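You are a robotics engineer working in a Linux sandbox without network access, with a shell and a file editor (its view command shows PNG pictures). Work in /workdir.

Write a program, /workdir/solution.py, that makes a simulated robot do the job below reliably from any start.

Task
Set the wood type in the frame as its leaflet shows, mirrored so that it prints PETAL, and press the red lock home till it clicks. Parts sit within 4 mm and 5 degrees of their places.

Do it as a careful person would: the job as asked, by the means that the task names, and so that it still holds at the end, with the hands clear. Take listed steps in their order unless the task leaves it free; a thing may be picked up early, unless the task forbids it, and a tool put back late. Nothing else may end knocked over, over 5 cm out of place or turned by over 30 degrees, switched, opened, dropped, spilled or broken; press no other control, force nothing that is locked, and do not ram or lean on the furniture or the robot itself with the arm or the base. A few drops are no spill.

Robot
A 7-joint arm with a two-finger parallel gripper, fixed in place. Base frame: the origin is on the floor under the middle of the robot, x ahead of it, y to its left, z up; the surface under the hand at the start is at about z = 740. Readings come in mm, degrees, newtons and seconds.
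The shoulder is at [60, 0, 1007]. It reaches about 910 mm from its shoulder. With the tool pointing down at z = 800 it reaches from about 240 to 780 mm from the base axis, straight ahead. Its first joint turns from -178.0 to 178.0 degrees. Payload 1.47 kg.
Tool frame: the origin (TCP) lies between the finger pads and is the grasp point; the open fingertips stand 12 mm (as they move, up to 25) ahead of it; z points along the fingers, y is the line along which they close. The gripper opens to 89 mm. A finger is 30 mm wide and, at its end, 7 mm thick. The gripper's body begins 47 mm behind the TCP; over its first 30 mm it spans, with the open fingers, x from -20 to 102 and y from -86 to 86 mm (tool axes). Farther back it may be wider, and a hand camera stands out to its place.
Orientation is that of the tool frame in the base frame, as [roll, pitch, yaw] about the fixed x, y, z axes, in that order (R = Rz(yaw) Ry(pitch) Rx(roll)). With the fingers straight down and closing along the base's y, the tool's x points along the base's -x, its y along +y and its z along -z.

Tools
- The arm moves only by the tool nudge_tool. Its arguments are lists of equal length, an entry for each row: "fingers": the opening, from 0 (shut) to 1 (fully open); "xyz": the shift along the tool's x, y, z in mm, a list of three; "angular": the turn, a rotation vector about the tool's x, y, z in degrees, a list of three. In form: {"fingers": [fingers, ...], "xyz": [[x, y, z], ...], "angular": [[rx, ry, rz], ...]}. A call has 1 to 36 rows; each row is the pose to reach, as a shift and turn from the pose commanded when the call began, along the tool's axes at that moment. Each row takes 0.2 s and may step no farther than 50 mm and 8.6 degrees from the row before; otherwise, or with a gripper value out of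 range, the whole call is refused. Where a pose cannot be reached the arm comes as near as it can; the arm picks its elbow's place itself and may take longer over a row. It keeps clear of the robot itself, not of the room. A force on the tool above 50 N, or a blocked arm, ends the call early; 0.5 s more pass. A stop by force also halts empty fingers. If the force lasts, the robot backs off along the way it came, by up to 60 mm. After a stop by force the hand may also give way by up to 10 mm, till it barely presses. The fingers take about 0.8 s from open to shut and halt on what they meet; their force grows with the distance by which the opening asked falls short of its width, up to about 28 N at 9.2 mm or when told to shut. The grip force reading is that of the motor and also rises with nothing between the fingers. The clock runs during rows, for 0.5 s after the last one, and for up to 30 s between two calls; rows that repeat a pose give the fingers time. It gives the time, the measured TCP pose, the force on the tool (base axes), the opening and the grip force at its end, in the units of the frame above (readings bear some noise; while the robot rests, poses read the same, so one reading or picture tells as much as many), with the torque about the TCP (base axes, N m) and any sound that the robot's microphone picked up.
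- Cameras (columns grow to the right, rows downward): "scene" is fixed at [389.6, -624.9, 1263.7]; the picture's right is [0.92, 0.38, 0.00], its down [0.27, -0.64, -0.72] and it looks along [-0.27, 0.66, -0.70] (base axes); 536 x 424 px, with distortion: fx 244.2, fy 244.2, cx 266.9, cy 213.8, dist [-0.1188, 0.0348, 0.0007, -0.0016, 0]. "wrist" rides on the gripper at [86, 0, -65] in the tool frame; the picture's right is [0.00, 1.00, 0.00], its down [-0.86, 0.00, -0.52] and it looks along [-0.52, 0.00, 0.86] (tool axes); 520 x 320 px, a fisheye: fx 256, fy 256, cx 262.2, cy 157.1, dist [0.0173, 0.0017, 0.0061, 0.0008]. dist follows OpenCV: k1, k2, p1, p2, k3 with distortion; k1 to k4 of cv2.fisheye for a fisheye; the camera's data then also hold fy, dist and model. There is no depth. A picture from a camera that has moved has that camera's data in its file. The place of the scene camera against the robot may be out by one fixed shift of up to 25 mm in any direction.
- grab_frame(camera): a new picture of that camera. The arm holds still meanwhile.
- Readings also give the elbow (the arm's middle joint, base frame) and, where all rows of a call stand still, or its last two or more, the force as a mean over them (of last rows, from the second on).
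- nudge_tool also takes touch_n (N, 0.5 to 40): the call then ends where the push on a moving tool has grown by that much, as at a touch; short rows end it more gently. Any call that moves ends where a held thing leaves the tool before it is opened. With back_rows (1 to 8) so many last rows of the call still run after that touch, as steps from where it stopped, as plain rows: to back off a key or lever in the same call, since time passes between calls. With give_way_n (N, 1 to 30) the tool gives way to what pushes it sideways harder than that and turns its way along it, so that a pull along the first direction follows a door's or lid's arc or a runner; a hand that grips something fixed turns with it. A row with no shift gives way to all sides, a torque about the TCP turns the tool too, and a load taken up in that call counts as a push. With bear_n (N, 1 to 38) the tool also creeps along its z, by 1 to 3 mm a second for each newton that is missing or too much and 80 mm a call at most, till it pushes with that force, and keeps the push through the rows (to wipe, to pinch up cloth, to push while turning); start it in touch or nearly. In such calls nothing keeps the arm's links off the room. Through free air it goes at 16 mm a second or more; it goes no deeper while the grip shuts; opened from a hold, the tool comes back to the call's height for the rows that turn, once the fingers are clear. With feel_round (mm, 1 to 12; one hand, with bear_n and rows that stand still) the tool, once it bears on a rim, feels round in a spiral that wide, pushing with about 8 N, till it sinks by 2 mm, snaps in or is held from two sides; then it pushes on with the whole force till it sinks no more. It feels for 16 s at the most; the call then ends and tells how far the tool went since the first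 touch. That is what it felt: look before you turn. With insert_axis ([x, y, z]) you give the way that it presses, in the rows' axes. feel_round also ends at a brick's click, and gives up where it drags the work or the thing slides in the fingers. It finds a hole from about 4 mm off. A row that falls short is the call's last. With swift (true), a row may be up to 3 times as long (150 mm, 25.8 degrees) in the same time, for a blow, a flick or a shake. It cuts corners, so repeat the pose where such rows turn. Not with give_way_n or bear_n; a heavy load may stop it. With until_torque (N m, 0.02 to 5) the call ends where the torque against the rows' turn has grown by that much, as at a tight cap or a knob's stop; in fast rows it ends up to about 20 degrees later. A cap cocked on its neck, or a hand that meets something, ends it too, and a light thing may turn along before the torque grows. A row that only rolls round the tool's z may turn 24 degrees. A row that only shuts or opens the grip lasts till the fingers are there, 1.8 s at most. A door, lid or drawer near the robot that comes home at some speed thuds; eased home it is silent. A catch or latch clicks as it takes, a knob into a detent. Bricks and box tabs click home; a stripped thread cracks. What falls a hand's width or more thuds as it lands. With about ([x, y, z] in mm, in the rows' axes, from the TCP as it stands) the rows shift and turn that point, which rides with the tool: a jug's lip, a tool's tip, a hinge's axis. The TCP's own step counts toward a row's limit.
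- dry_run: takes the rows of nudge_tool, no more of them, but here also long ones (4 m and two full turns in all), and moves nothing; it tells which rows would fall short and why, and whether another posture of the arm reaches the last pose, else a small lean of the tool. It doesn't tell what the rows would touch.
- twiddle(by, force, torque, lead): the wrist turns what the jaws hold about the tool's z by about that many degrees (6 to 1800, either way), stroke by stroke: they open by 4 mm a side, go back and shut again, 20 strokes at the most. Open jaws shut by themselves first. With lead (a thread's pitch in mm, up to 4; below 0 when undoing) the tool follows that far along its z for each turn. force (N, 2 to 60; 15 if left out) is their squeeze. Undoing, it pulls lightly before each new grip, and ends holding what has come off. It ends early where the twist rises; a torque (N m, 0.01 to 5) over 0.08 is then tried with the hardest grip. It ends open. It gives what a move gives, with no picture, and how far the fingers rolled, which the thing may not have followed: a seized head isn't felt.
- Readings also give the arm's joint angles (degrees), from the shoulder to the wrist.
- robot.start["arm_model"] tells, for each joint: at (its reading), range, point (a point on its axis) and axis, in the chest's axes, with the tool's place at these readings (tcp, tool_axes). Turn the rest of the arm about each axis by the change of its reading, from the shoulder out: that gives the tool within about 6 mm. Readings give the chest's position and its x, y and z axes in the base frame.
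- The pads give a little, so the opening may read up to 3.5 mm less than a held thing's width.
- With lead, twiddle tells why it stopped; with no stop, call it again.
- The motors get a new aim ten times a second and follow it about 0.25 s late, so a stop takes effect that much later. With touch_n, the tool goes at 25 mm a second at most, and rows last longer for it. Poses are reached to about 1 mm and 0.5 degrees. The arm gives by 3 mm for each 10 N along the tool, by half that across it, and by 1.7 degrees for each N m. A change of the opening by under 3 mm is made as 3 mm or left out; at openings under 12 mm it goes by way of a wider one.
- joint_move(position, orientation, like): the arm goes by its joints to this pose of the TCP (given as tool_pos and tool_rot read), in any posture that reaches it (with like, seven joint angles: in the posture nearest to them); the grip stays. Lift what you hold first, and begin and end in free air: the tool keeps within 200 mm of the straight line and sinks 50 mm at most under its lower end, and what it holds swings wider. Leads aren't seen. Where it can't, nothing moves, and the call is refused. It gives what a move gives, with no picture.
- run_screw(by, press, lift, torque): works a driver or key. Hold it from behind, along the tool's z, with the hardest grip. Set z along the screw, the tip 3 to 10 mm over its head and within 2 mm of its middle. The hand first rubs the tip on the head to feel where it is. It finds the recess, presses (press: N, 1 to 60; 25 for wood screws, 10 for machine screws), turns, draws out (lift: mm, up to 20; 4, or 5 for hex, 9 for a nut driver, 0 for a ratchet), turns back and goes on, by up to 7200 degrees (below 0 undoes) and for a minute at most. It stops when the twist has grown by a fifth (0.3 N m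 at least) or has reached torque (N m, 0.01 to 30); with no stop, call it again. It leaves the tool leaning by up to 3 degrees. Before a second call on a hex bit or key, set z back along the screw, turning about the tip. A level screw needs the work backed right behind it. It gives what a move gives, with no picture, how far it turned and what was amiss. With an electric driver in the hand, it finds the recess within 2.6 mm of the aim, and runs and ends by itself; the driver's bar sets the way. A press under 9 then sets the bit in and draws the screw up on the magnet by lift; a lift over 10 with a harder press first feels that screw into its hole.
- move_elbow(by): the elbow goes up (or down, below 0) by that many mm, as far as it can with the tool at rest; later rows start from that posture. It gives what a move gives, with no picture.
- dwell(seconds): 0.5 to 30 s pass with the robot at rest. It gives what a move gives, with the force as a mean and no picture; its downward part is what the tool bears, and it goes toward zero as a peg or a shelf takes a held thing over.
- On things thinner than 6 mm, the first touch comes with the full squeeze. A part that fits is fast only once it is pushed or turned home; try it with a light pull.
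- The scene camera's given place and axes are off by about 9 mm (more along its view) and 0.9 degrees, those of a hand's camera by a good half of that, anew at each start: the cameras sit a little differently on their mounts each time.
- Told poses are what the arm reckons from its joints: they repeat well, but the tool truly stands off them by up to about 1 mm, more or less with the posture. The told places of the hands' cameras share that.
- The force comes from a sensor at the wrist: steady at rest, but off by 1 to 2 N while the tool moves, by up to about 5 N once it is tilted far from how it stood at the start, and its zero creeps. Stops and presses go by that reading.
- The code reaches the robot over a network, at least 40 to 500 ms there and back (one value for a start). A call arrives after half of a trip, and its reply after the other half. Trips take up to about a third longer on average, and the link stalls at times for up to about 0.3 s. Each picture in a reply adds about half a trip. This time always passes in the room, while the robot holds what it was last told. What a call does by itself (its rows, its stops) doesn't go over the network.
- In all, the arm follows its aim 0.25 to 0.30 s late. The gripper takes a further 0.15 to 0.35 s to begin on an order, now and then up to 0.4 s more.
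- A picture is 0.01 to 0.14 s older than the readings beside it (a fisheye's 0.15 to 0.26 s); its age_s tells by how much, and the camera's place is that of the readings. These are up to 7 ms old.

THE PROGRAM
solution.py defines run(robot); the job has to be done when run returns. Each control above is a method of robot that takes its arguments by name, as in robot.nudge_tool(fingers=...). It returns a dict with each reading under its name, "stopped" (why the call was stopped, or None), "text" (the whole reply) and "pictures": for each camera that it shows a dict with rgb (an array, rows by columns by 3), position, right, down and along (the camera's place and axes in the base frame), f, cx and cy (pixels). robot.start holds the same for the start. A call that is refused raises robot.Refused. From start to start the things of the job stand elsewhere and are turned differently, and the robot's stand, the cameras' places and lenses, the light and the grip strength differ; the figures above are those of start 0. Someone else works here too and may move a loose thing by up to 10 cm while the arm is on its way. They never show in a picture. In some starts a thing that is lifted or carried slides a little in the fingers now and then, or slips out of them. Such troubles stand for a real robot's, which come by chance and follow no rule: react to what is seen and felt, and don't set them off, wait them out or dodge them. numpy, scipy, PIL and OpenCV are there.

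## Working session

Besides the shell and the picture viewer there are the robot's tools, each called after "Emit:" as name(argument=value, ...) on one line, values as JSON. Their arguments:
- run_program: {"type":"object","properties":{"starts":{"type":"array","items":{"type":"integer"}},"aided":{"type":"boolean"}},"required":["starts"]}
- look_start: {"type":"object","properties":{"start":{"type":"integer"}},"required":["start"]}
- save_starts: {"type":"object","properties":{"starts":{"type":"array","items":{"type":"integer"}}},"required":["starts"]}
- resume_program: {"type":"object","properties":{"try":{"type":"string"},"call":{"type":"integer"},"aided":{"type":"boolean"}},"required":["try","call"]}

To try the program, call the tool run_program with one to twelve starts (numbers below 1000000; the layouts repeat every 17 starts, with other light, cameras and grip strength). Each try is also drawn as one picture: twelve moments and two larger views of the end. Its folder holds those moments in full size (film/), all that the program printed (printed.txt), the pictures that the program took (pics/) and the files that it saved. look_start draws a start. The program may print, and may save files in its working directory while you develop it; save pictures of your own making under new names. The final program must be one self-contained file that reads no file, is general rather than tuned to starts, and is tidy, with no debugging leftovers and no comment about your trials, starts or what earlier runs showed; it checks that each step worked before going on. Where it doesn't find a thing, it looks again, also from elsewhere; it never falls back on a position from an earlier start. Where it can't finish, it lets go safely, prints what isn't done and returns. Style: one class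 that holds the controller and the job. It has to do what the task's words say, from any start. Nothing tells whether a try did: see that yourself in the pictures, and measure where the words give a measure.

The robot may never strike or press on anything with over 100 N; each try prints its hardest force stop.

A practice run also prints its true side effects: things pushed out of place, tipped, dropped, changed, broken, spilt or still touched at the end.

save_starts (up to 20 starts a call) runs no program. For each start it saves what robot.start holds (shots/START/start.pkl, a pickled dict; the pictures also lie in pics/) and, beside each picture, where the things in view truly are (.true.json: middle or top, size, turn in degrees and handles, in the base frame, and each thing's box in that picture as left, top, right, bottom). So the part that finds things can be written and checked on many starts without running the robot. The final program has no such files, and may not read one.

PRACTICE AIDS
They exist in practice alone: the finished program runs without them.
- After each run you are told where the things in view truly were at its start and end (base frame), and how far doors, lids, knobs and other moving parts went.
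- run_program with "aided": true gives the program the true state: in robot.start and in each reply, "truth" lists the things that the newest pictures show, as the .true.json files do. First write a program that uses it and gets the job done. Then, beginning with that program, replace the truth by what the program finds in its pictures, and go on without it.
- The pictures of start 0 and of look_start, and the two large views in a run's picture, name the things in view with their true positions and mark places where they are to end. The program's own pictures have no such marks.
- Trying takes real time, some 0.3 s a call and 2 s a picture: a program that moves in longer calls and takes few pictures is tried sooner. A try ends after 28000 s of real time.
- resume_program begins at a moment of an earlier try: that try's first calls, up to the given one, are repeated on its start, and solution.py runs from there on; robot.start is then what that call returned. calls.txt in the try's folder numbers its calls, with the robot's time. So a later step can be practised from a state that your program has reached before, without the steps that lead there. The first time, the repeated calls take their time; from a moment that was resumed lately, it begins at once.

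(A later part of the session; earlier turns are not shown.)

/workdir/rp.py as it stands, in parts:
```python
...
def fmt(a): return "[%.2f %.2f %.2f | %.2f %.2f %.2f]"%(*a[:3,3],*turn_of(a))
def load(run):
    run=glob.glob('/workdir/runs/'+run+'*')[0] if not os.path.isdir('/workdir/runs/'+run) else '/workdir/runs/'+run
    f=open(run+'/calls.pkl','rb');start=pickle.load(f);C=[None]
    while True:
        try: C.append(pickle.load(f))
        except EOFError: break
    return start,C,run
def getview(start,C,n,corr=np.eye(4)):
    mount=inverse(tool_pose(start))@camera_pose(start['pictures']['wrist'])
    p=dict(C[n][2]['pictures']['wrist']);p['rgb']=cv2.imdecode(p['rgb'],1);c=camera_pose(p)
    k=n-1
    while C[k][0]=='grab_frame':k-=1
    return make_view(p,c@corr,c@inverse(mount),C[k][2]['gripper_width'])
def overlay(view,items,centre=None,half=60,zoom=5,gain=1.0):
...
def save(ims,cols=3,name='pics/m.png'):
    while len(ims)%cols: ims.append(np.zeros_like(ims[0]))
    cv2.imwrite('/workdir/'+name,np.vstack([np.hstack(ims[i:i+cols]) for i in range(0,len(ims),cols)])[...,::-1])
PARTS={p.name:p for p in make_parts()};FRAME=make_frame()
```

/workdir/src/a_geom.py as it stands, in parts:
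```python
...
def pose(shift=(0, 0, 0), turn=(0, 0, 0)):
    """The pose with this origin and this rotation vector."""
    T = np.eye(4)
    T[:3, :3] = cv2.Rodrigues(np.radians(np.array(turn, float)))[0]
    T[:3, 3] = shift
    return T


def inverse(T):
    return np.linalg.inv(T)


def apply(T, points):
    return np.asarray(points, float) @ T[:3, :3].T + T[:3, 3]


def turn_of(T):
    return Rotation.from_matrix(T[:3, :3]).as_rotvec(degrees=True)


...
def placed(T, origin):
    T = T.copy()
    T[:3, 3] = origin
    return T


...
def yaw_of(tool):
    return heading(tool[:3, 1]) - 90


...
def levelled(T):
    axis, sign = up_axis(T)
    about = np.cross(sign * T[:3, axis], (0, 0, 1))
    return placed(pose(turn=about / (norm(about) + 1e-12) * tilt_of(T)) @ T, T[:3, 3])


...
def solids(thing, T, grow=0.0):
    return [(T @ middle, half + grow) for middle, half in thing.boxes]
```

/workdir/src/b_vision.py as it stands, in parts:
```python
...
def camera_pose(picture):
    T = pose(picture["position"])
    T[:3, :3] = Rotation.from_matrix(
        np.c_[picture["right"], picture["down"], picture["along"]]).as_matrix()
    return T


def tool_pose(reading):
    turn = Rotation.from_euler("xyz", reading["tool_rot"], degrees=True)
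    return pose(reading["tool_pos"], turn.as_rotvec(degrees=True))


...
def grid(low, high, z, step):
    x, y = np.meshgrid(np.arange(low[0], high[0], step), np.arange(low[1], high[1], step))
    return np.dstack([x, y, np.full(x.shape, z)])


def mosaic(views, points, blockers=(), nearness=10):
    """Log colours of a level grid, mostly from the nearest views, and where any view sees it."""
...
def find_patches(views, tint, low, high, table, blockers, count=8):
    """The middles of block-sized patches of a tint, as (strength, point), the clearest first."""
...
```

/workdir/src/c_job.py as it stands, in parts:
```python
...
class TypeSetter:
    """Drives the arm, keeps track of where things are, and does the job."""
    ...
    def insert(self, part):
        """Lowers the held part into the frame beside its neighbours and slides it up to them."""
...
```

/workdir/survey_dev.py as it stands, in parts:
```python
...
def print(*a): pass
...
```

View /workdir/pics/m.png

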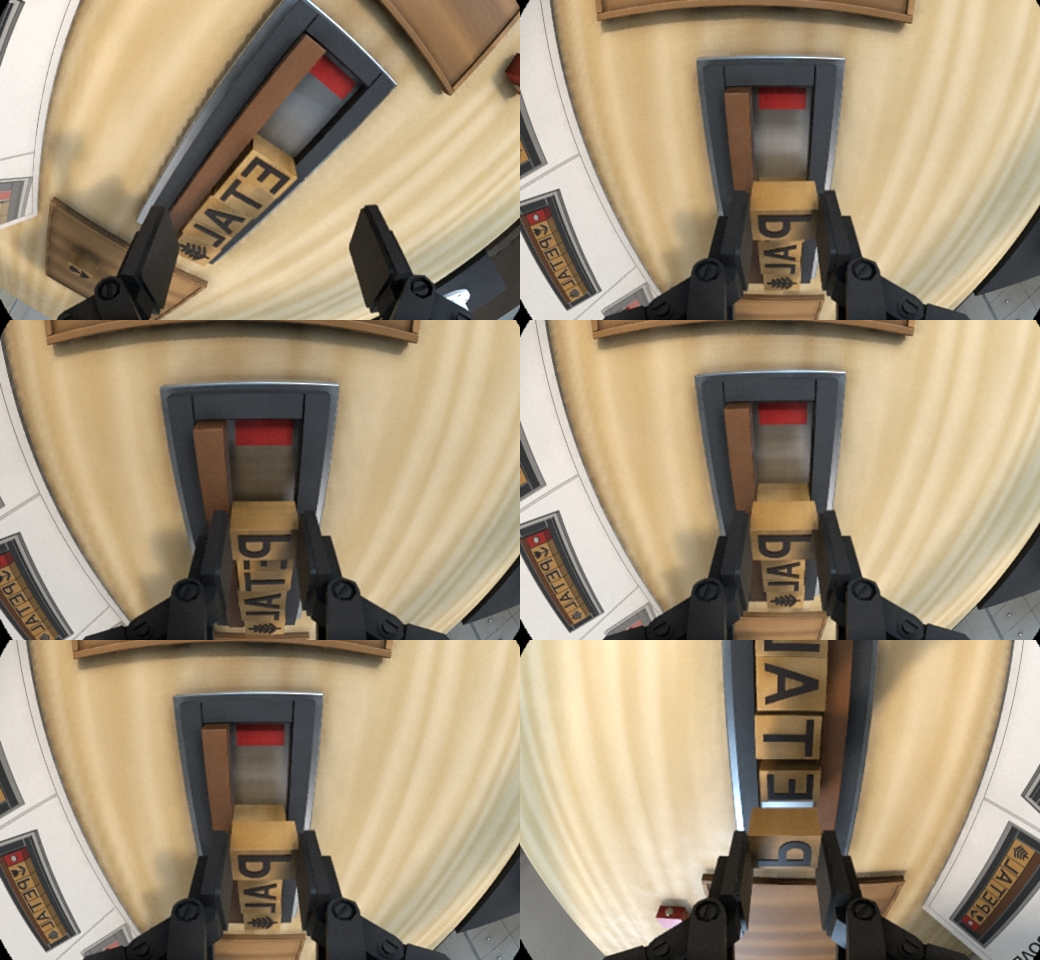

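```bash
cd /workdir && cat > t14.py <<'E'
from rp import *
for name in sys.argv[1:]:
    s,C,run=load(name)
    mount=inverse(tool_pose(s))@camera_pose(s['pictures']['wrist'])
    print(fmt(mount), s['tool_pos'], s['pictures']['wrist']['position'])
    k=0
    for n in range(2,len(C)):
        if C[n][0]=='grab_frame':
            if k==0: print(C[n][2].keys(), C[n][2]['pictures']['wrist'].keys())
            k+=1
            if k%6: continue
            t=camera_pose(C[n][2]['pictures']['wrist'])@inverse(mount)
            p=tool_pose(C[n-1][2])
            print(n,fmt(inverse(p)@t),'base',t[:3,3]-p[:3,3],p[:3,3],round(yaw_of(p)))
E
python3 t14.py 010_start22 010_start17
```

```text
[85.99 0.85 -64.25 | -24.42 -24.46 87.47] [382.7, -1.2, 1090.2] [ 296.6   -0.2 1154.3]
dict_keys(['stopped', 'text', 'taken', 'pictures']) dict_keys(['position', 'right', 'down', 'along', 'f', 'cx', 'cy', 'fy', 'dist', 'model', 'age_s', 'rgb'])
13 [-0.50 -0.75 0.21 | 0.11 0.04 0.00] base [ 0.9  -0.05 -0.21] [ 546.8 -367.4  915.7] 53
25 [-0.45 -0.46 -0.05 | 0.05 -0.00 0.05] base [ 0.62 -0.16  0.05] [556.7 -35.4 830. ] 31
42 [0.18 0.03 -0.30 | -0.02 -0.10 0.07] base [-0.13  0.13  0.3 ] [416.9 493.3 913.7] -36
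55 [-0.45 -0.65 0.04 | 0.05 0.09 0.30] base [ 0.78 -0.07 -0.04] [ 351.2 -244.2  915.1] 50
67 [0.94 -1.63 0.07 | -0.14 0.11 0.12] base [ 0.42  1.83 -0.07] [ 612.1 -294.5  829.8] -163
85 [0.89 -0.35 0.20 | -0.09 -0.07 0.02] base [-0.83  0.48 -0.19] [537.4 -28.5 821.2] -52
102 [-0.36 -1.09 0.48 | 0.06 0.12 0.07] base [ 1.12  0.24 -0.48] [ 516.9 -268.   814.5] 84
122 [0.07 -1.38 0.30 | -0.03 0.16 0.11] base [ 1.12  0.81 -0.3 ] [611.2 -84.5 829.7] -232
140 [0.14 -1.60 0.23 | -0.01 0.18 0.02] base [ 1.39  0.82 -0.23] [612.  -90.1 830. ] -234
156 [0.88 -0.08 -0.19 | -0.09 -0.05 0.03] base [-0.61  0.64  0.16] [591.5 -61.7 802.5] -52
176 [-0.16 -1.73 0.29 | 0.01 0.16 0.04] base [ 1.26  1.2  -0.29] [581.5 -47.3 829.5] -232
194 [-0.09 -1.71 0.42 | 0.00 0.22 0.03] base [ 1.27  1.15 -0.43] [582.6 -53.8 830. ] -231
210 [0.82 0.00 -0.28 | -0.08 -0.13 0.09] base [-0.51  0.64  0.28] [564.4 -26.7 801.1] -52
226 [1.45 -0.12 0.10 | -0.18 -0.04 -0.00] base [-0.19  1.45 -0.1 ] [668.8  31.8 914.9] -87
239 [0.47 -1.52 0.34 | 0.00 0.16 0.05] base [ 1.48  0.56 -0.34] [360.  234.  915.2] -232
255 [0.66 -0.17 -0.19 | -0.10 -0.07 0.09] base [-0.54  0.42  0.18] [548.   -5.7 802.5] -52
279 [0.74 -0.23 0.02 | -0.09 -0.08 0.06] base [-0.67  0.39 -0.03] [554.6 -16.2 830. ] -47
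295 [-0.20 -1.83 0.64 | -0.01 0.22 0.02] base [ 1.32  1.28 -0.64] [539.7   8.1 802.7] -232
315 [-0.11 -1.82 0.47 | -0.05 0.15 0.03] base [ 1.36  1.22 -0.46] [524.4  26.1 829.4] -232
333 [0.15 -1.61 0.40 | -0.01 0.20 0.10] base [ 1.2   1.09 -0.39] [524.7  20.7 829.6] -222
350 [-0.15 -1.87 0.20 | -0.00 0.20 0.04] base [ 1.38  1.27 -0.2 ] [526.2  25.4 803.4] -232
367 [-0.38 -1.31 0.32 | 0.05 0.11 0.11] base [ 1.32  0.33 -0.32] [ 503.8 -474.   830. ] 88
389 [0.70 0.12 0.00 | -0.14 -0.07 0.08] base [-0.26  0.66 -0.  ] [410.4 -84.9 830. ] -59
416 [0.48 -0.18 -0.08 | -0.09 -0.08 0.02] base [-0.44  0.26  0.08] [509.2  44.9 828.9] -52
435 [0.74 -0.19 -0.13 | -0.15 -0.11 0.10] base [-0.62  0.47  0.03] [507.6  46.4 801.2] -52
457 [-0.46 -0.58 -0.13 | 0.06 0.08 0.00] base [ 0.74 -0.02  0.13] [511.4  38.8 830.1] 50
485 [0.05 -1.84 0.33 | 0.03 0.19 -0.03] base [ 1.42  1.17 -0.33] [558.3 -32.4 830.2] -229
[86.49 0.95 -64.35 | -24.38 -24.34 87.57] [460.1, 149.1, 1045.4] [ 373.5  149.9 1109.6]
dict_keys(['stopped', 'text', 'taken', 'pictures']) dict_keys(['position', 'right', 'down', 'along', 'f', 'cx', 'cy', 'fy', 'dist', 'model', 'age_s', 'rgb'])
13 [-0.95 -0.25 0.33 | -0.03 -0.05 -0.05] base [ 0.76  0.61 -0.33] [ 547.4 -367.7  915.1] 53
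25 [-0.81 0.18 0.05 | -0.01 -0.07 0.01] base [ 0.6   0.57 -0.05] [546.4 -37.5 830.2] 31
42 [1.48 -1.08 0.09 | -0.02 -0.04 0.04] base [-1.46  1.1  -0.1 ] [ 608.8 -294.3  828.7] -73
59 [1.08 -0.81 0.18 | 0.06 -0.05 0.04] base [-0.86  1.03 -0.22] [556.6 -12.9 791.7] -87
79 [0.79 -0.87 0.16 | -0.00 -0.03 -0.06] base [-0.9   0.75 -0.15] [532.7  40.8 830.1] -87
96 [0.02 -2.26 0.19 | 0.05 -0.07 -0.02] base [-0.81  2.11 -0.2 ] [ 421.8 -107.2  808. ] -159
115 [-0.80 -1.85 0.10 | 0.06 -0.13 -0.01] base [-0.29  2.   -0.1 ] [595.9 305.6 829.9] -195
135 [-1.32 -0.28 0.13 | -0.06 -0.05 -0.06] base [ 0.83  1.06 -0.13] [532.9 162.  829.4] 64
155 [-1.07 -1.57 0.04 | 0.07 -0.11 -0.02] base [ 0.45  1.84 -0.04] [537.7 -26.9 829.6] -228
176 [0.34 -1.77 0.31 | 0.12 -0.10 0.04] base [-0.86  1.58 -0.31] [539.2 -49.4 830. ] -141
192 [-1.32 -1.08 0.07 | -0.05 -0.15 -0.01] base [ 1.03  1.36 -0.07] [540.3 -77.1 802. ] -268
214 [0.71 -0.59 0.32 | 0.04 -0.05 0.01] base [-0.84  0.38 -0.32] [393.   83.  807.8] -65
238 [0.81 -1.67 0.18 | 0.08 -0.05 -0.07] base [-1.03  1.55 -0.18] [390.7  84.8 829.9] -120
259 [0.77 -0.28 0.02 | -0.06 -0.01 0.04] base [-0.8   0.15 -0.03] [390.1  84.8 829.6] -31
278 [0.89 -0.84 0.35 | 0.00 -0.01 0.02] base [-0.9   0.84 -0.34] [536.3 -79.7 827.6] -87
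292 [-0.67 -2.07 0.02 | 0.11 -0.09 -0.03] base [ 0.22  2.16 -0.02] [591.7 203.4 829.9] -204
304 [0.77 -1.11 0.01 | 0.09 0.00 0.02] base [-1.15  0.71 -0.01] [668.9  31.6 914.7] -87
317 [-1.24 -1.62 0.23 | 0.00 -0.15 0.01] base [ 0.51  1.98 -0.23] [359.8 233.6 915.6] -232
331 [0.56 -0.42 0.31 | -0.02 -0.06 -0.05] base [-0.65  0.26 -0.31] [382.9 201.2 915.4] -58
343 [-1.31 -0.38 0.42 | 0.03 -0.12 -0.01] base [ 0.8   1.11 -0.42] [ 633.3 -208.8  914.6] 70
355 [-0.70 -1.91 -0.13 | 0.10 -0.12 -0.02] base [0.21 2.03 0.13] [386.6 111.6 829.4] -206
377 [0.91 -1.63 0.07 | 0.10 -0.05 -0.00] base [-0.94  1.62 -0.08] [390.2  84.9 829.9] -120
394 [0.36 -0.19 0.26 | -0.05 0.00 -0.00] base [-0.4   0.03 -0.26] [381.9  69.2 829.6] -33
406 [-0.95 -1.81 -0.09 | -0.00 -0.06 -0.03] base [0.6  1.95 0.09] [539.1   2.5 829.6] -225
418 [-0.65 0.08 0.21 | -0.02 -0.03 -0.05] base [ 0.62  0.23 -0.21] [ 421.6 -222.8  830.2] 14
435 [-0.99 -0.31 -0.12 | 0.02 -0.11 -0.04] base [0.87 0.56 0.12] [ 351.2 -244.6  914.8] 50
447 [0.80 -1.04 0.28 | 0.03 -0.01 -0.01] base [-1.12  0.68 -0.28] [438.2  39.7 915. ] -84
459 [-1.51 -0.87 0.03 | -0.04 -0.14 0.03] base [ 0.95  1.47 -0.04] [669.3 -32.  914.7] 87
476 [1.01 -1.29 0.17 | 0.05 -0.05 -0.01] base [-1.    1.29 -0.17] [ 651.9 -147.8  914.8] -104
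489 [-0.55 -1.72 0.24 | 0.12 -0.04 -0.01] base [ 0.27  1.79 -0.24] [226.8 341.6 915.8] -206
```

```bash
cd /workdir && cat > t14.py <<'E'
from rp import *
for name in sys.argv[1:]:
    s,C,run=load(name)
    A=[];B=[];Q=[];P=[]
    for n in range(2,len(C)):
        if C[n][0]=='grab_frame' and C[n-1][0]!='grab_frame':
            c=camera_pose(C[n][2]['pictures']['wrist']);p=tool_pose(C[n-1][2])
            A.append(np.c_[p[:3,:3],np.eye(3)]);B.append(c[:3,3]-p[:3,3]);Q.append(turn_of(inverse(p)@c));P.append(p)
    A=np.vstack(A);B=np.concatenate(B);x=np.linalg.lstsq(A,B,rcond=None)[0];r=(B-A@x).reshape(-1,3)
    print(name,x,r.std(0),np.abs(r).max(0),np.mean(Q,0),np.std(Q,0))
E
python3 t14.py 010_start22 010_start17 009_start18 009_start19 009_start20 009_start21 009_start23 009_start25 009_start26 008_start0
python3 - <<'E'
import sys;sys.path.insert(0,'/workdir')
from rp import *
for i in range(17):
    s=pickle.load(open(f'/workdir/shots/{i}/start.pkl','rb'));p=s['pictures']['wrist']
    print(i,fmt(inverse(tool_pose(s))@camera_pose(p)),np.array(s['tool_pos'])-apply(pose(s['chest position']),s['arm_model']['tcp']),p['position'],p['along'])
E
```

```text
010_start22 [ 86.34  -0.01 -64.31   0.32   0.84  -0.08] [0.18 0.18 0.18] [0.48 0.54 0.48] [-24.4  -24.37  87.54] [0.12 0.09 0.04]
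010_start17 [ 86.32  -0.02 -64.82  -0.06   1.07  -0.68] [0.16 0.16 0.15] [0.52 0.51 0.44] [-24.4  -24.4   87.54] [0.06 0.05 0.03]
009_start18 [ 86.3    0.03 -64.62   0.77   0.28  -0.45] [0.14 0.18 0.16] [0.27 0.32 0.38] [-24.39 -24.43  87.6 ] [0.07 0.07 0.02]
009_start19 [ 86.31  -0.   -64.64  -0.64  -0.9   -0.55] [0.17 0.15 0.17] [0.45 0.33 0.41] [-24.39 -24.41  87.66] [0.07 0.05 0.04]
009_start20 [ 86.34   0.01 -64.56   0.08  -0.9   -0.35] [0.22 0.18 0.17] [1.12 0.36 0.54] [-24.4  -24.43  87.66] [0.08 0.1  0.03]
009_start21 [ 86.34  -0.06 -64.72   1.09   0.07  -0.62] [0.18 0.14 0.14] [0.51 0.37 0.3 ] [-24.41 -24.39  87.53] [0.09 0.08 0.03]
009_start23 [ 86.41  -0.01 -64.99  -0.97   0.27  -0.84] [0.17 0.21 0.16] [0.38 0.39 0.31] [-24.43 -24.39  87.53] [0.04 0.04 0.04]
009_start25 [ 86.35  -0.03 -64.66  -0.55  -0.53  -0.34] [0.16 0.17 0.2 ] [0.3  0.34 0.42] [-24.4  -24.37  87.54] [0.09 0.07 0.04]
009_start26 [ 86.33   0.03 -64.97  -0.27  -0.68  -0.67] [0.19 0.14 0.18] [0.41 0.35 0.45] [-24.39 -24.44  87.72] [0.05 0.05 0.03]
008_start0 [ 86.33   0.01 -64.69   0.35  -0.74  -0.44] [0.16 0.16 0.16] [0.57 0.41 0.5 ] [-24.41 -24.42  87.56] [0.04 0.04 0.03]
0 [86.10 -0.90 -64.40 | -24.44 -24.36 87.52] [-0.1  0.2  0.1] [ 265.5  266.9 1065. ] [ 0.52  0.   -0.86]
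1 [85.50 0.30 -64.20 | -24.33 -24.41 87.57] [ 0.1  0.1 -0.2] [ 300.9  141.4 1130.4] [ 0.52 -0.   -0.86]
2 [87.00 0.80 -64.00 | -24.39 -24.46 87.63] [0.  0.1 0.3] [ 364.9  100.5 1107.5] [ 0.52 -0.   -0.86]
3 [86.20 -1.01 -64.30 | -24.45 -24.37 87.54] [-0.2  0.   0.1] [ 312.9  170.8 1057.8] [ 0.52 -0.   -0.86]
4 [86.60 -1.06 -64.00 | -24.46 -24.38 87.67] [-0.2  0.   0.1] [ 348.9 -309.6 1076.2] [ 0.52 -0.   -0.86]
5 [86.20 0.50 -64.40 | -24.38 -24.52 87.60] [ 0.2 -0.1 -0.1] [ 376.  -267.1 1062.8] [ 0.52 -0.   -0.86]
6 [86.10 -1.10 -64.10 | -24.45 -24.40 87.56] [ 0.1  0.2 -0.2] [ 373.7   51.5 1083.1] [ 0.52  0.   -0.86]
7 [85.60 -0.30 -61.60 | -24.50 -24.38 87.51] [ 0.   0.1 -0.1] [ 329.1  336.3 1078.6] [ 0.52  0.   -0.86]
8 [84.99 -0.25 -64.05 | -24.41 -24.43 87.49] [-0.3  0.   0.1] [ 289.1  379.8 1131.9] [ 0.52  0.   -0.85]
9 [87.60 0.20 -63.80 | -24.32 -24.48 87.63] [0.2 0.  0. ] [ 284.7 -122.2 1142.5] [ 0.52 -0.   -0.86]
10 [86.91 -0.65 -64.15 | -24.50 -24.44 87.54] [ 0.1 -0.1 -0.2] [ 288.9  152.3 1106. ] [ 0.52 -0.   -0.86]
11 [86.00 -1.05 -64.10 | -24.39 -24.45 87.52] [-0.1  0.2 -0.2] [ 291.5  103.6 1139.5] [ 0.52  0.   -0.86]
12 [86.09 0.99 -63.85 | -24.40 -24.43 87.57] [ 0.1  0.2 -0. ] [ 367.8 -197.3 1082.5] [ 0.52  0.   -0.85]
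13 [85.21 0.35 -64.15 | -24.51 -24.40 87.56] [ 0.1  0.1 -0.3] [ 339.  -275.5 1111.8] [ 0.52  0.   -0.86]
14 [86.40 0.55 -64.40 | -24.41 -24.40 87.54] [-0.1  0.2 -0.1] [ 376.4   -4.8 1057.3] [ 0.52  0.   -0.86]
15 [87.10 0.40 -64.20 | -24.43 -24.45 87.61] [0.1 0.2 0. ] [ 328.  -333.7 1105.7] [ 0.52 -0.   -0.86]
16 [85.81 -0.74 -64.25 | -24.39 -24.41 87.57] [0.1 0.3 0. ] [ 367.3  -96.3 1061.4] [ 0.52  0.   -0.86]
```

```bash
cd /workdir && cat > t13.py <<'E'
from rp import *
import re
def parse(s):
    v=[float(x) for x in re.findall(r'-?\d+\.\d+',s)];return pose(v[:3],v[3:6])
s,C,run=load('010_start22');log=open(run+'/log.txt').read().split('\n')
cal=[l for l in log if ' calib ' in l][-1];a,b=re.findall(r'\[.*?\]',cal);corr=parse(b)
ims=[]
for n in (406,408,423,425,440,442,455,457):
    v=getview(s,C,n,corr);c=(410.8,-84.3,755) if n<410 else (512.5,39,763)
    ims.append(overlay(v,[],c,38,4,1.5))
save(ims,4)
E
python3 t13.py
```

```text
(no output)
```

View /workdir/pics/m.png

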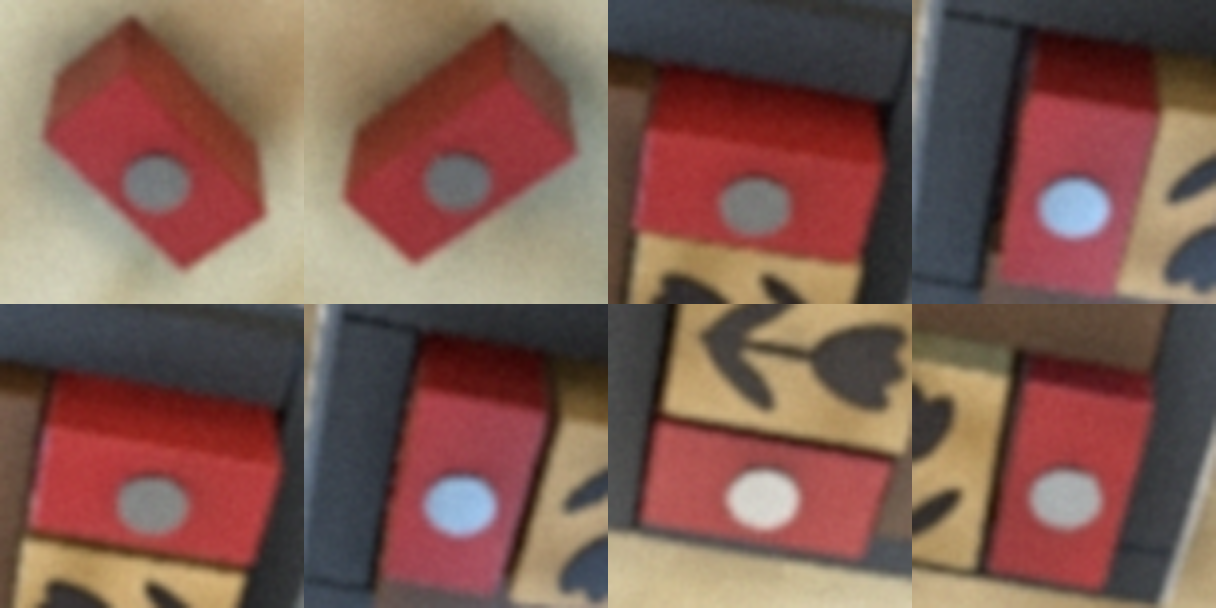

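```bash
cd /workdir && cat > t15.py <<'E'
from rp import *
from scipy.optimize import least_squares
s,C,run=load('010_start17')
mount=placed(inverse(tool_pose(s))@camera_pose(s['pictures']['wrist']),(86.3,0,-64.2))
cmd=np.eye(4);rows=[]
for n in range(56,193):
    name,kw,r=C[n]
    if name=='nudge_tool':
        prev=cmd;cmd=cmd@pose(kw['xyz'][-1],kw['angular'][-1])
        cam=camera_pose(C[n+1][2]['pictures']['wrist'])@inverse(mount) if C[n+1][0]=='grab_frame' else None
        rows.append((n,cmd,tool_pose(r),cam,kw,r))
use=[r for r in rows if r[3] is not None]
T0=use[0][3]@inverse(use[0][1])
f=lambda x:np.concatenate([(T0@pose(x[:3],x[3:])@r[1])[:3,3]-r[3][:3,3] for r in use])
x=least_squares(f,np.zeros(6)).x;T0=T0@pose(x[:3],x[3:])
b=np.mean([r[3][:3,3]-r[2][:3,3] for r in use],0);print(b)
for n,cmd,p,cam,kw,r in rows[:75]:
    c=T0@cmd
    print(n,'read',p[:3,3]+b-c[:3,3],'cam',cam[:3,3]-c[:3,3] if cam is not None else '', turn_of(cam@inverse(c)) if cam is not None else '','mv',(c[:3,:3]@kw['xyz'][-1]).round(0),len(kw['xyz']),'T' if 'touch_n' in kw else '')
E
python3 t15.py
```

```text
[-0.13  1.11  0.01]
56 read [ 0.1   0.16 -0.28] cam [ 0.09  0.17 -0.29] [ 0.06 -0.07  0.03] mv [ 1. -0. 31.] 4 
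58 read [-0.   -0.15 -0.37] cam [ 0.21  0.01 -0.46] [ 0.13 -0.17 -0.19] mv [ -0.   1. -28.] 13 T
60 read [ 0.09 -0.31  1.47] cam   mv [-0.  1. -9.] 15 T
61 read [0.41 0.2  0.98] cam   mv [ 5. -0.  0.] 10 T
62 read [0.51 0.2  0.08] cam   mv [ 0. -0. -0.] 3 
63 read [-0.29  0.4  -0.12] cam   mv [-0. -0. 26.] 7 
64 read [ 0.2  -0.04 -0.53] cam [ 0.17  0.13 -0.56] [ 0.15 -0.12  0.04] mv [ 13. -12.  21.] 10 
66 read [ 0.04 -0.39 -0.64] cam [-0.07 -0.2  -0.38] [0.06 0.01 0.16] mv [0. 0. 0.] 18 
68 read [ 0.19  0.36 -0.19] cam [ 0.15  0.27 -0.24] [0.15 0.15 0.06] mv [-167. -209.    0.] 13 
70 read [ 0.29  0.39 -0.17] cam [ 0.24  0.09 -0.14] [-0.09 -0.06 -0.14] mv [ 0. -0. -0.] 18 
72 read [-0.34 -0.24  0.07] cam   mv [  0.  -1. -16.] 6 
73 read [0.39 0.73 0.4 ] cam [0.47 0.51 0.04] [-0.12  0.03 -0.03] mv [ 0.  0. -0.] 3 T
75 read [ 0.39  0.01 -0.  ] cam   mv [  0.   0. -26.] 11 T
76 read [0.49 0.01 0.1 ] cam   mv [0. 0. 0.] 3 
77 read [ 0.48  0.34 -0.5 ] cam   mv [ 0. -0. 12.] 6 
78 read [-0.22 -0.18 -0.55] cam [-0.04 -0.32 -0.57] [0.05 0.2  0.16] mv [ -1. 336.  31.] 15 
80 read [-0.36  0.3   0.28] cam [-0.18  0.26  0.23] [-0.05  0.17  0.15] mv [ -0.   1. -27.] 12 T
82 read [ 0.06 -0.13  0.09] cam   mv [  2.  -0. -11.] 16 T
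83 read [-0.16 -0.41  0.19] cam   mv [-0.  3. -0.] 6 T
84 read [ 0.04 -0.01  0.09] cam   mv [ 0. -0.  0.] 3 
85 read [ 0.17 -0.3  -0.21] cam   mv [-0.  0. 26.] 6 
86 read [0.45 0.18 0.27] cam [0.38 0.19 0.33] [-0.02  0.28  0.11] mv [ 1. -0. 11.] 11 
88 read [-0.13 -0.71  0.29] cam [ 0.16 -0.62  0.23] [ 0.01 -0.04  0.1 ] mv [ 0. -0. -0.] 18 
90 read [0.41 0.11 0.04] cam [ 0.46 -0.07  0.13] [ 0.16 -0.04  0.25] mv [-171.  -97.   -0.] 10 
92 read [ 0.31  0.29 -0.12] cam [ 0.27  0.23 -0.1 ] [-0.03  0.03 -0.11] mv [-0. -0.  0.] 18 
94 read [-0.03  0.01  0.07] cam   mv [  7.   3. -19.] 5 
95 read [-0.04  0.15  0.07] cam [-0.2   0.33  0.01] [-0.16 -0.1   0.29] mv [ 0. -0. -3.] 3 T
97 read [ 0.25 -0.11 -0.06] cam   mv [ -0.   0. -26.] 11 T
98 read [ 0.35 -0.11  0.04] cam   mv [0. 0. 0.] 3 
99 read [ 0.28 -0.2  -0.36] cam   mv [-0. -0. 12.] 6 
100 read [-0.11 -0.   -0.35] cam [ 0.07 -0.08 -0.18] [0.12 0.02 0.17] mv [  77. -145.   35.] 21 
102 read [ 0.29 -0.06 -0.14] cam [ 0.06  0.06 -0.08] [0.09 0.23 0.04] mv [  1.  -0. -26.] 12 T
104 read [ 0.24 -0.35 -0.05] cam   mv [  2.  -1. -11.] 16 T
105 read [ 0.28 -0.15  0.15] cam   mv [-0.  3. -0.] 6 T
106 read [ 0.38 -0.15  0.15] cam   mv [-0.  0.  0.] 3 
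107 read [-0.39  0.05 -0.05] cam   mv [-0. -0. 26.] 6 
108 read [ 0.14  0.02 -0.45] cam [ 0.02 -0.04 -0.51] [ 0.14 -0.05 -0.25] mv [-7.  4. 11.] 11 
110 read [ 0.22 -0.05 -0.17] cam [ 0.25 -0.24 -0.21] [ 0.16 -0.06 -0.06] mv [-0. -0.  0.] 18 
112 read [-0.26 -0.12 -0.21] cam [-0.01 -0.24 -0.28] [ 0.07  0.03 -0.04] mv [-78. 281.  -1.] 13 
114 read [ 0.27  0.11 -0.07] cam [ 0.05  0.03 -0.03] [ 0.13 -0.13  0.03] mv [0. 0. 0.] 18 
116 read [ 0.27  0.18 -0.05] cam   mv [  0.  -3. -16.] 8 
117 read [ 0.11  0.16 -0.05] cam [0.16 0.17 0.  ] [ 0.09 -0.17 -0.14] mv [ 0. -0. -0.] 3 T
119 read [ 0.05 -0.5  -0.4 ] cam   mv [ -0.  -0. -26.] 11 T
120 read [ 0.05 -0.6  -0.3 ] cam   mv [ 0. -0. -0.] 3 
121 read [-0.06  0.37 -0.1 ] cam   mv [ 0.  0. 12.] 6 
122 read [-0.32 -0.12  0.32] cam [-0.04  0.15  0.6 ] [0.1  0.3  0.11] mv [-255. -188.   31.] 14 
124 read [0.18 0.41 0.34] cam [0.03 0.22 0.27] [0.04 0.02 0.22] mv [  2.   2. -27.] 12 T
126 read [-0.1  -0.22  0.21] cam   mv [  2.  -0. -11.] 15 T
127 read [-0.05 -0.5   0.51] cam   mv [-0.  3. -0.] 6 T
128 read [0.55 0.2  0.41] cam   mv [ 0. -0. -0.] 3 
129 read [ 0.    0.47 -0.28] cam   mv [-0. -1. 26.] 6 
130 read [-0.19  0.43  0.31] cam [-0.3   0.4   0.24] [0.26 0.21 0.18] mv [-3.  1. 11.] 11 
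132 read [-0.28  0.42  0.3 ] cam [-0.29  0.23  0.2 ] [ 0.13 -0.06  0.08] mv [-0. -0. -0.] 18 
134 read [-0.05 -0.03 -0.31] cam [-0.02  0.17 -0.3 ] [ 0.17 -0.03 -0.01] mv [-58. 155.  -0.] 9 
136 read [-0.24 -0.33 -0.56] cam [-0.17 -0.28 -0.34] [ 0.06 -0.17 -0.06] mv [-0. -0.  0.] 18 
138 read [-0.09  0.37 -0.47] cam   mv [ -2.   4. -16.] 6 
139 read [-0.09  0.47 -0.47] cam [ 0.15  0.69 -0.4 ] [0.4  0.06 0.05] mv [ 0. -0.  0.] 3 T
141 read [ 0.02 -0.29 -0.13] cam   mv [  0.   0. -26.] 11 T
142 read [ 0.02 -0.29  0.07] cam   mv [ 0. -0.  0.] 3 
143 read [-0.41 -0.1   0.07] cam   mv [ 0.  0. 12.] 6 
144 read [-0.02  0.03  0.01] cam [-0.11 -0.1  -0.  ] [ 0.02 -0.07  0.12] mv [136. 148.  29.] 23 
146 read [-0.29 -0.03  0.1 ] cam [-0.42  0.2   0.03] [ 0.06 -0.16 -0.08] mv [ -1.   1. -26.] 12 T
148 read [ 0.08 -0.38  0.23] cam   mv [  2.  -0. -11.] 16 T
149 read [ 0.13 -1.19  0.13] cam   mv [-0.  3. -0.] 6 T
150 read [ 0.33 -0.09 -0.07] cam   mv [-0. -0.  0.] 3 
151 read [0.03 0.36 0.13] cam   mv [ 0.  0. 26.] 6 
152 read [ 0.08 -0.2   0.46] cam [-0.37 -0.12  0.31] [ 0.11  0.06 -0.09] mv [ 4.  2. 11.] 12 
154 read [-0.47  0.08 -0.12] cam [-0.47  0.03 -0.02] [0.13 0.01 0.06] mv [ 0.  0. -0.] 18 
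156 read [ 0.04 -0.45  0.01] cam [-0.12 -0.08  0.15] [-0.16  0.05 -0.04] mv [110. -69.  -0.] 8 
158 read [-0.08 -0.33 -0.08] cam [-0.09 -0.33 -0.05] [ 0.26 -0.09 -0.12] mv [0. 0. 0.] 18 
160 read [-0.26 -0.62 -0.19] cam   mv [  1.   6. -19.] 7 
161 read [-0.01 -0.32  0.15] cam [-0.16 -0.54  0.33] [0.28 0.09 0.13] mv [ 0.  0. -3.] 3 T
163 read [-0.11 -0.35 -0.12] cam   mv [ -0.  -0. -26.] 11 T
164 read [-0.11 -0.35 -0.02] cam   mv [ 0. -0.  0.] 3 
165 read [-0.33 -0.27 -0.02] cam   mv [ 0.  0. 12.] 6 
```

```bash
cd /workdir && cat > t13.py <<'E'
from rp import *
s,C,run=load('010_start17')
print(s['arm_model']['range'])
ims=[]
for n in (282,284,286,288,388,390,392,394):
    v=getview(s,C,n);ims.append(np.clip(v.image,0,255).astype(np.uint8))
save(ims,2)
for n in (421,464,466,467):
    print(n,C[n][0],C[n][2]['tool_pos'],C[n][2]['joint angles'],C[n][2]['text'].split('chest axes')[1].split('\n')[1:])
E
python3 t13.py
```

```text
[[-175.0, 175.0], [-116.0, 118.0], [-175.0, 175.0], [-3.0, 181.0], [-175.0, 175.0], [-95.0, 178.0], [-175.0, 175.0]]
421 nudge_tool [473.4, 432.0, 907.3] [175.4, -68.9, -89.5, 84.9, -68.8, 92.0, -34.9] []
464 nudge_tool [503.1, 419.6, 914.2] [175.5, -66.7, -92.3, 80.7, -66.8, 91.6, 122.8] []
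466 nudge_tool [503.8, 418.5, 924.8] [175.5, -64.3, -93.5, 80.3, -64.3, 90.8, 116.4] []
467 nudge_tool [505.6, 417.0, 935.6] [175.5, -63.5, -93.1, 79.4, -63.7, 91.6, 115.9] []
```

View /workdir/pics/m.png

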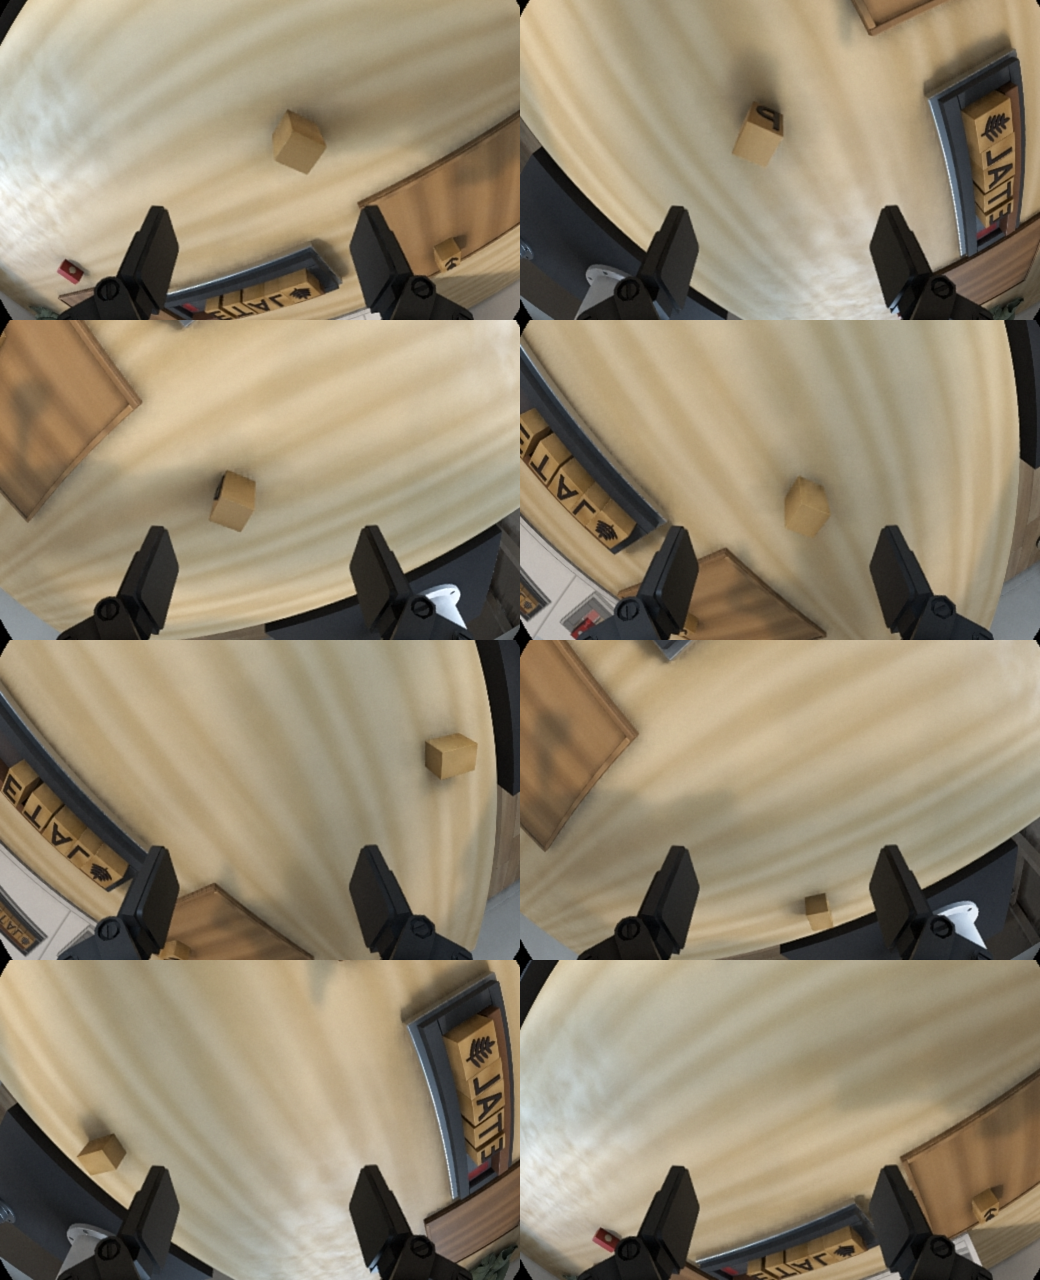

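```bash
cd /workdir && cat >> rp.py <<'E'
import re,time
def parse(s):
    v=[float(x) for x in re.findall(r'-?\d+\.\d+',s)];return pose(v[:3],v[3:6])
def mkjob(name,upto=10**9):
    s,C,run=load(name);job=TypeSetter(SimpleNamespace(start=s));P={p.name:p for p in job.parts}
    for l in open(run+'/log.txt'):
        w=l.split()
        if int(w[0])>upto: break
        b=re.findall(r'\[.*?\]',l)
        if w[2]=='leaflet': job.leaflet.pose=parse(b[0])
        if w[2]=='calib': job.frame.pose=parse(b[0]);job.correction=parse(b[1])
        if w[2]=='track' and float(w[3])>.5: job.frame.pose=levelled(placed(job.frame.pose,(*job.frame.pose[:2,3],740)))@parse(b[0])
        if w[2]=='seen': P[w[3]].pose=parse(b[0])
        if w[2]=='offset': P[w[3]].is_set=True
    job.P=P;job.C=C;job.s=s
    job.V=lambda *ns:[getview(s,C,n,job.correction) for n in ns]
    return job
E
cat > t16.py <<'E'
from rp import *
job=mkjob('010_start17',280);P=job.P['P']
for ns,mid in (((282,284,286,288),(390,80)),((388,390,392,394),(370,92))):
    views=job.V(*ns);area=(np.array(mid)-220.,np.array(mid)+220.)
    fixed=solids(job.leaflet,job.leaflet.pose,5)
    t=time.time()
    for s,p in find_patches(views,P.tint,*area,740,fixed,14): print(round(s,3),p)
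    print(time.time()-t)
    pts=grid(*area,756,2.5);m=mosaic(views,pts,fixed,3)[0]
    v=m@P.tint
    im=np.clip(np.exp(m)-8,0,255).astype(np.uint8);g=np.clip((v-np.median(v))*400+100,0,255).astype(np.uint8)
    save([cv2.resize(x,None,fx=3,fy=3) for x in (im,np.dstack([g]*3))],2,'pics/m%d.png'%ns[0])
cv2.imwrite('pics/m.png',np.vstack([cv2.imread('pics/m282.png'),cv2.imread('pics/m388.png')]))
E
python3 t16.py
```

```text
0.299 [562.5 -85.  749. ]
0.253 [522.5  57.5 772. ]
0.219 [552.5 -60.  763. ]
0.183 [530. -45. 772.]
0.183 [522.5 -17.5 772. ]
0.182 [ 545. -140.  749.]
0.172 [ 572.5 -140.   763. ]
0.17 [552.5  45.  749. ]
0.163 [587.5 207.5 763. ]
0.157 [607.5 -82.5 749. ]
0.156 [520.  10. 772.]
0.152 [562.5 200.  772. ]
0.15 [550. -15. 772.]
0.146 [ 607.5 -125.   756. ]
0.4995145797729492
0.262 [525.   59.5 772. ]
0.207 [557.5 -70.5 756. ]
0.206 [ 540. -128.  756.]
0.18 [542.5 -48.  772. ]
0.168 [520.   2. 772.]
0.16 [ 567.5 -128.   772. ]
0.159 [587.5 204.5 772. ]
0.158 [552.5 194.5 783. ]
0.157 [545.  27. 772.]
0.156 [530. -23. 763.]
0.152 [517.5  34.5 772. ]
0.142 [552.5  57.  772. ]
0.141 [575.  -90.5 749. ]
0.135 [150.  -35.5 763. ]
0.4559154510498047
```

View /workdir/pics/m.png

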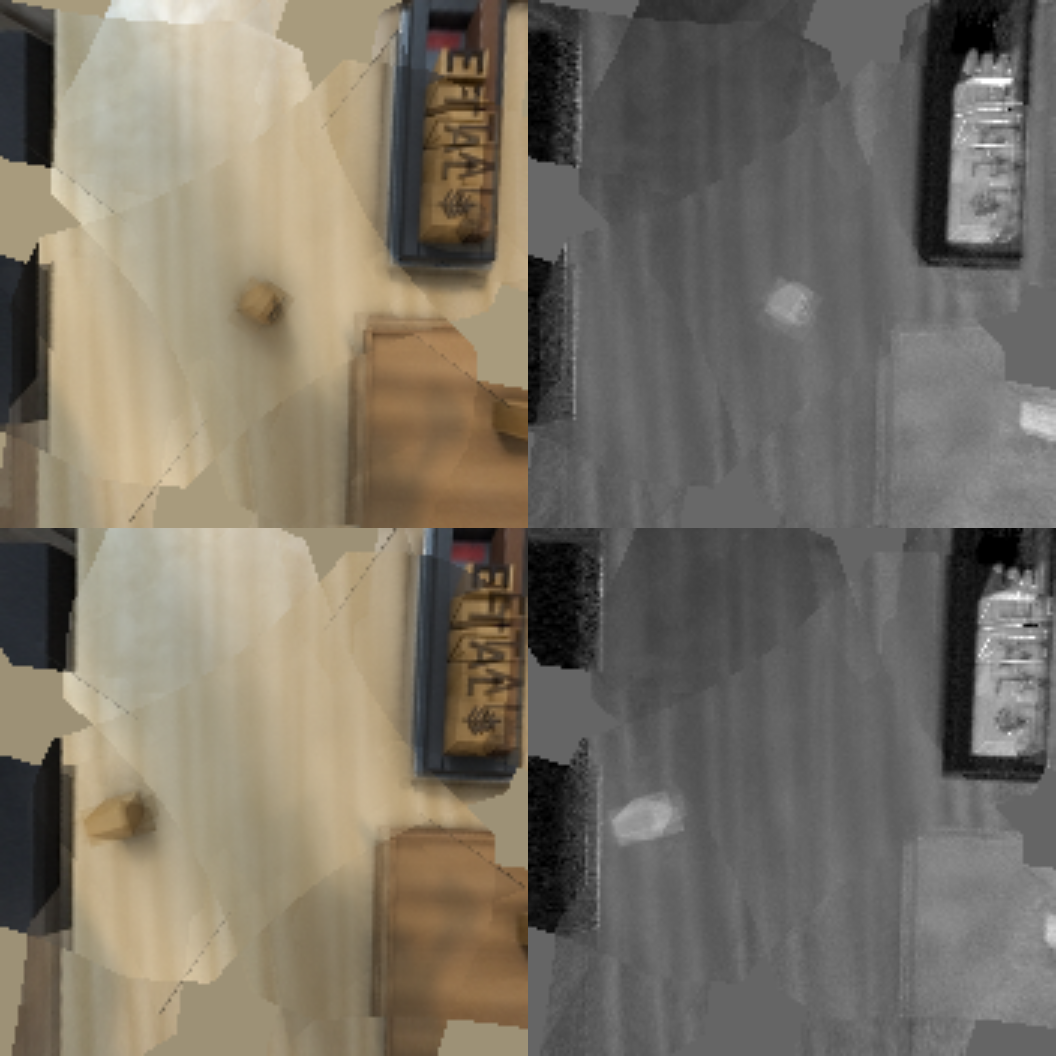

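```bash
cd /workdir && cat > t13.py <<'E'
from rp import *
ims=[]
for name,ns in (('010_start22',(70,75,77)),('010_start17',(47,52,54))):
    job=mkjob(name);fits=pickle.load(open('runs/'+name+'/fits.pkl','rb'))
    for n in ns:
        v=job.V(n)[0];f=[f for f in fits if f[0]==n][-1]
        big=overlay(v,[(PARTS['bar'],f[2],(0,255,0))],None,zoom=3,gain=1.4)
        ims.append(big[:,780-200:780+200]);print(fmt(inverse(v.tool)@f[2]))
save(ims,3)
im=cv2.imread('pics/m.png');cv2.imwrite('pics/m.png',im[:960]);cv2.imwrite('pics/m2.png',im[960:])
E
python3 t13.py
```

```text
[-23.51 -0.40 53.16 | -179.84 0.01 -0.13]
[-16.13 0.90 25.04 | -179.87 0.19 0.43]
[-16.23 0.86 24.65 | -179.87 0.33 -0.42]
[-21.76 1.81 52.66 | -179.95 0.14 0.33]
[-15.93 1.13 23.75 | -179.75 -0.42 6.24]
[-16.84 1.12 24.30 | -179.89 0.01 0.98]
```

View /workdir/pics/m2.png

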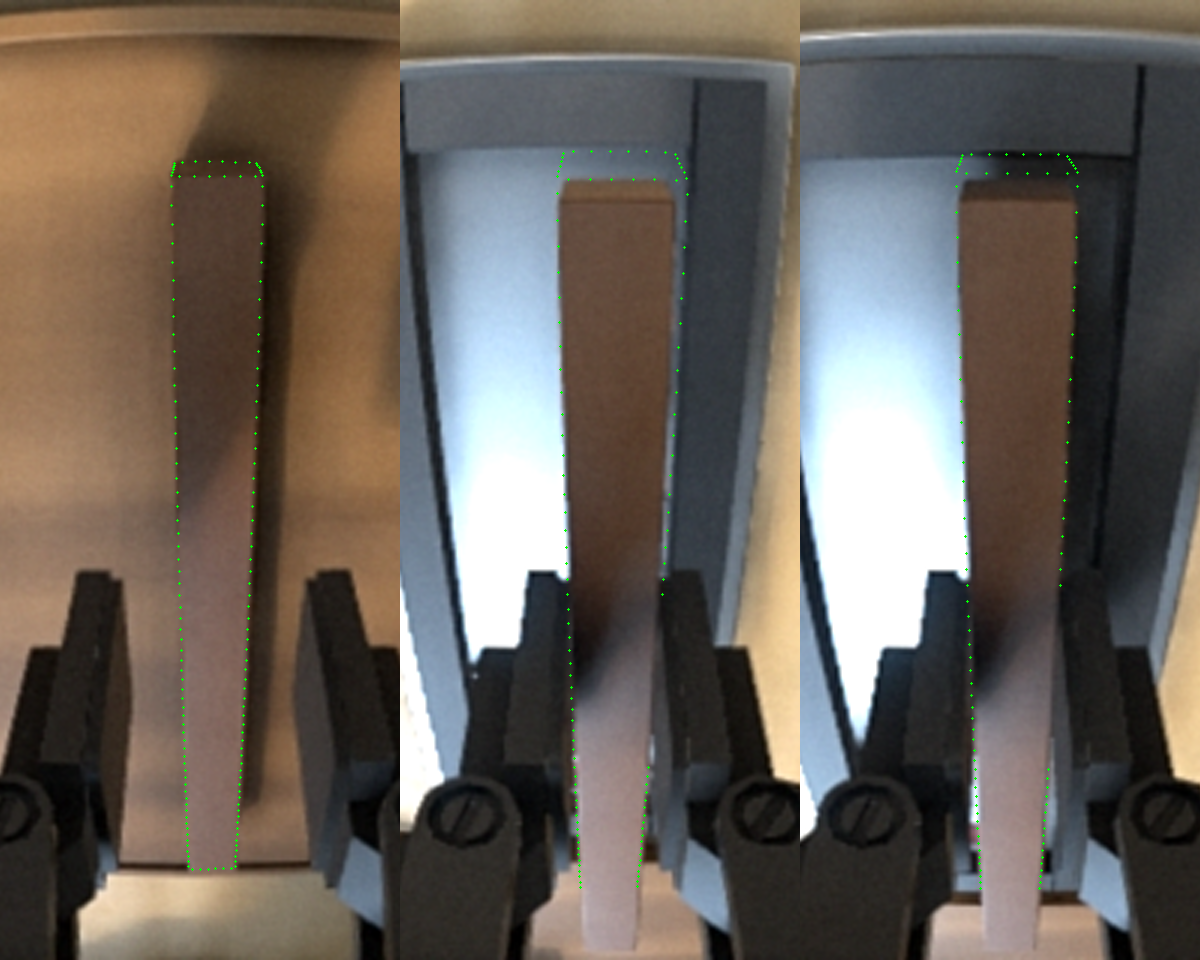

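```bash
cd /workdir && cat > t13.py <<'E'
from rp import *
ims=[]
job=mkjob('010_start17',40);F0=job.frame.pose
for n,F in ((52,F0),(54,F0),(145,mkjob('010_start17',133).frame.pose),(192,mkjob('010_start17',178).frame.pose)):
    v=job.V(n)[0]
    big=overlay(v,[(FRAME,F,(0,255,0))],None,zoom=3,gain=1.6)
    ims.append(big[:480,780-300:780+300])
save(ims,2)
E
python3 t13.py
```

```text
(no output)
```

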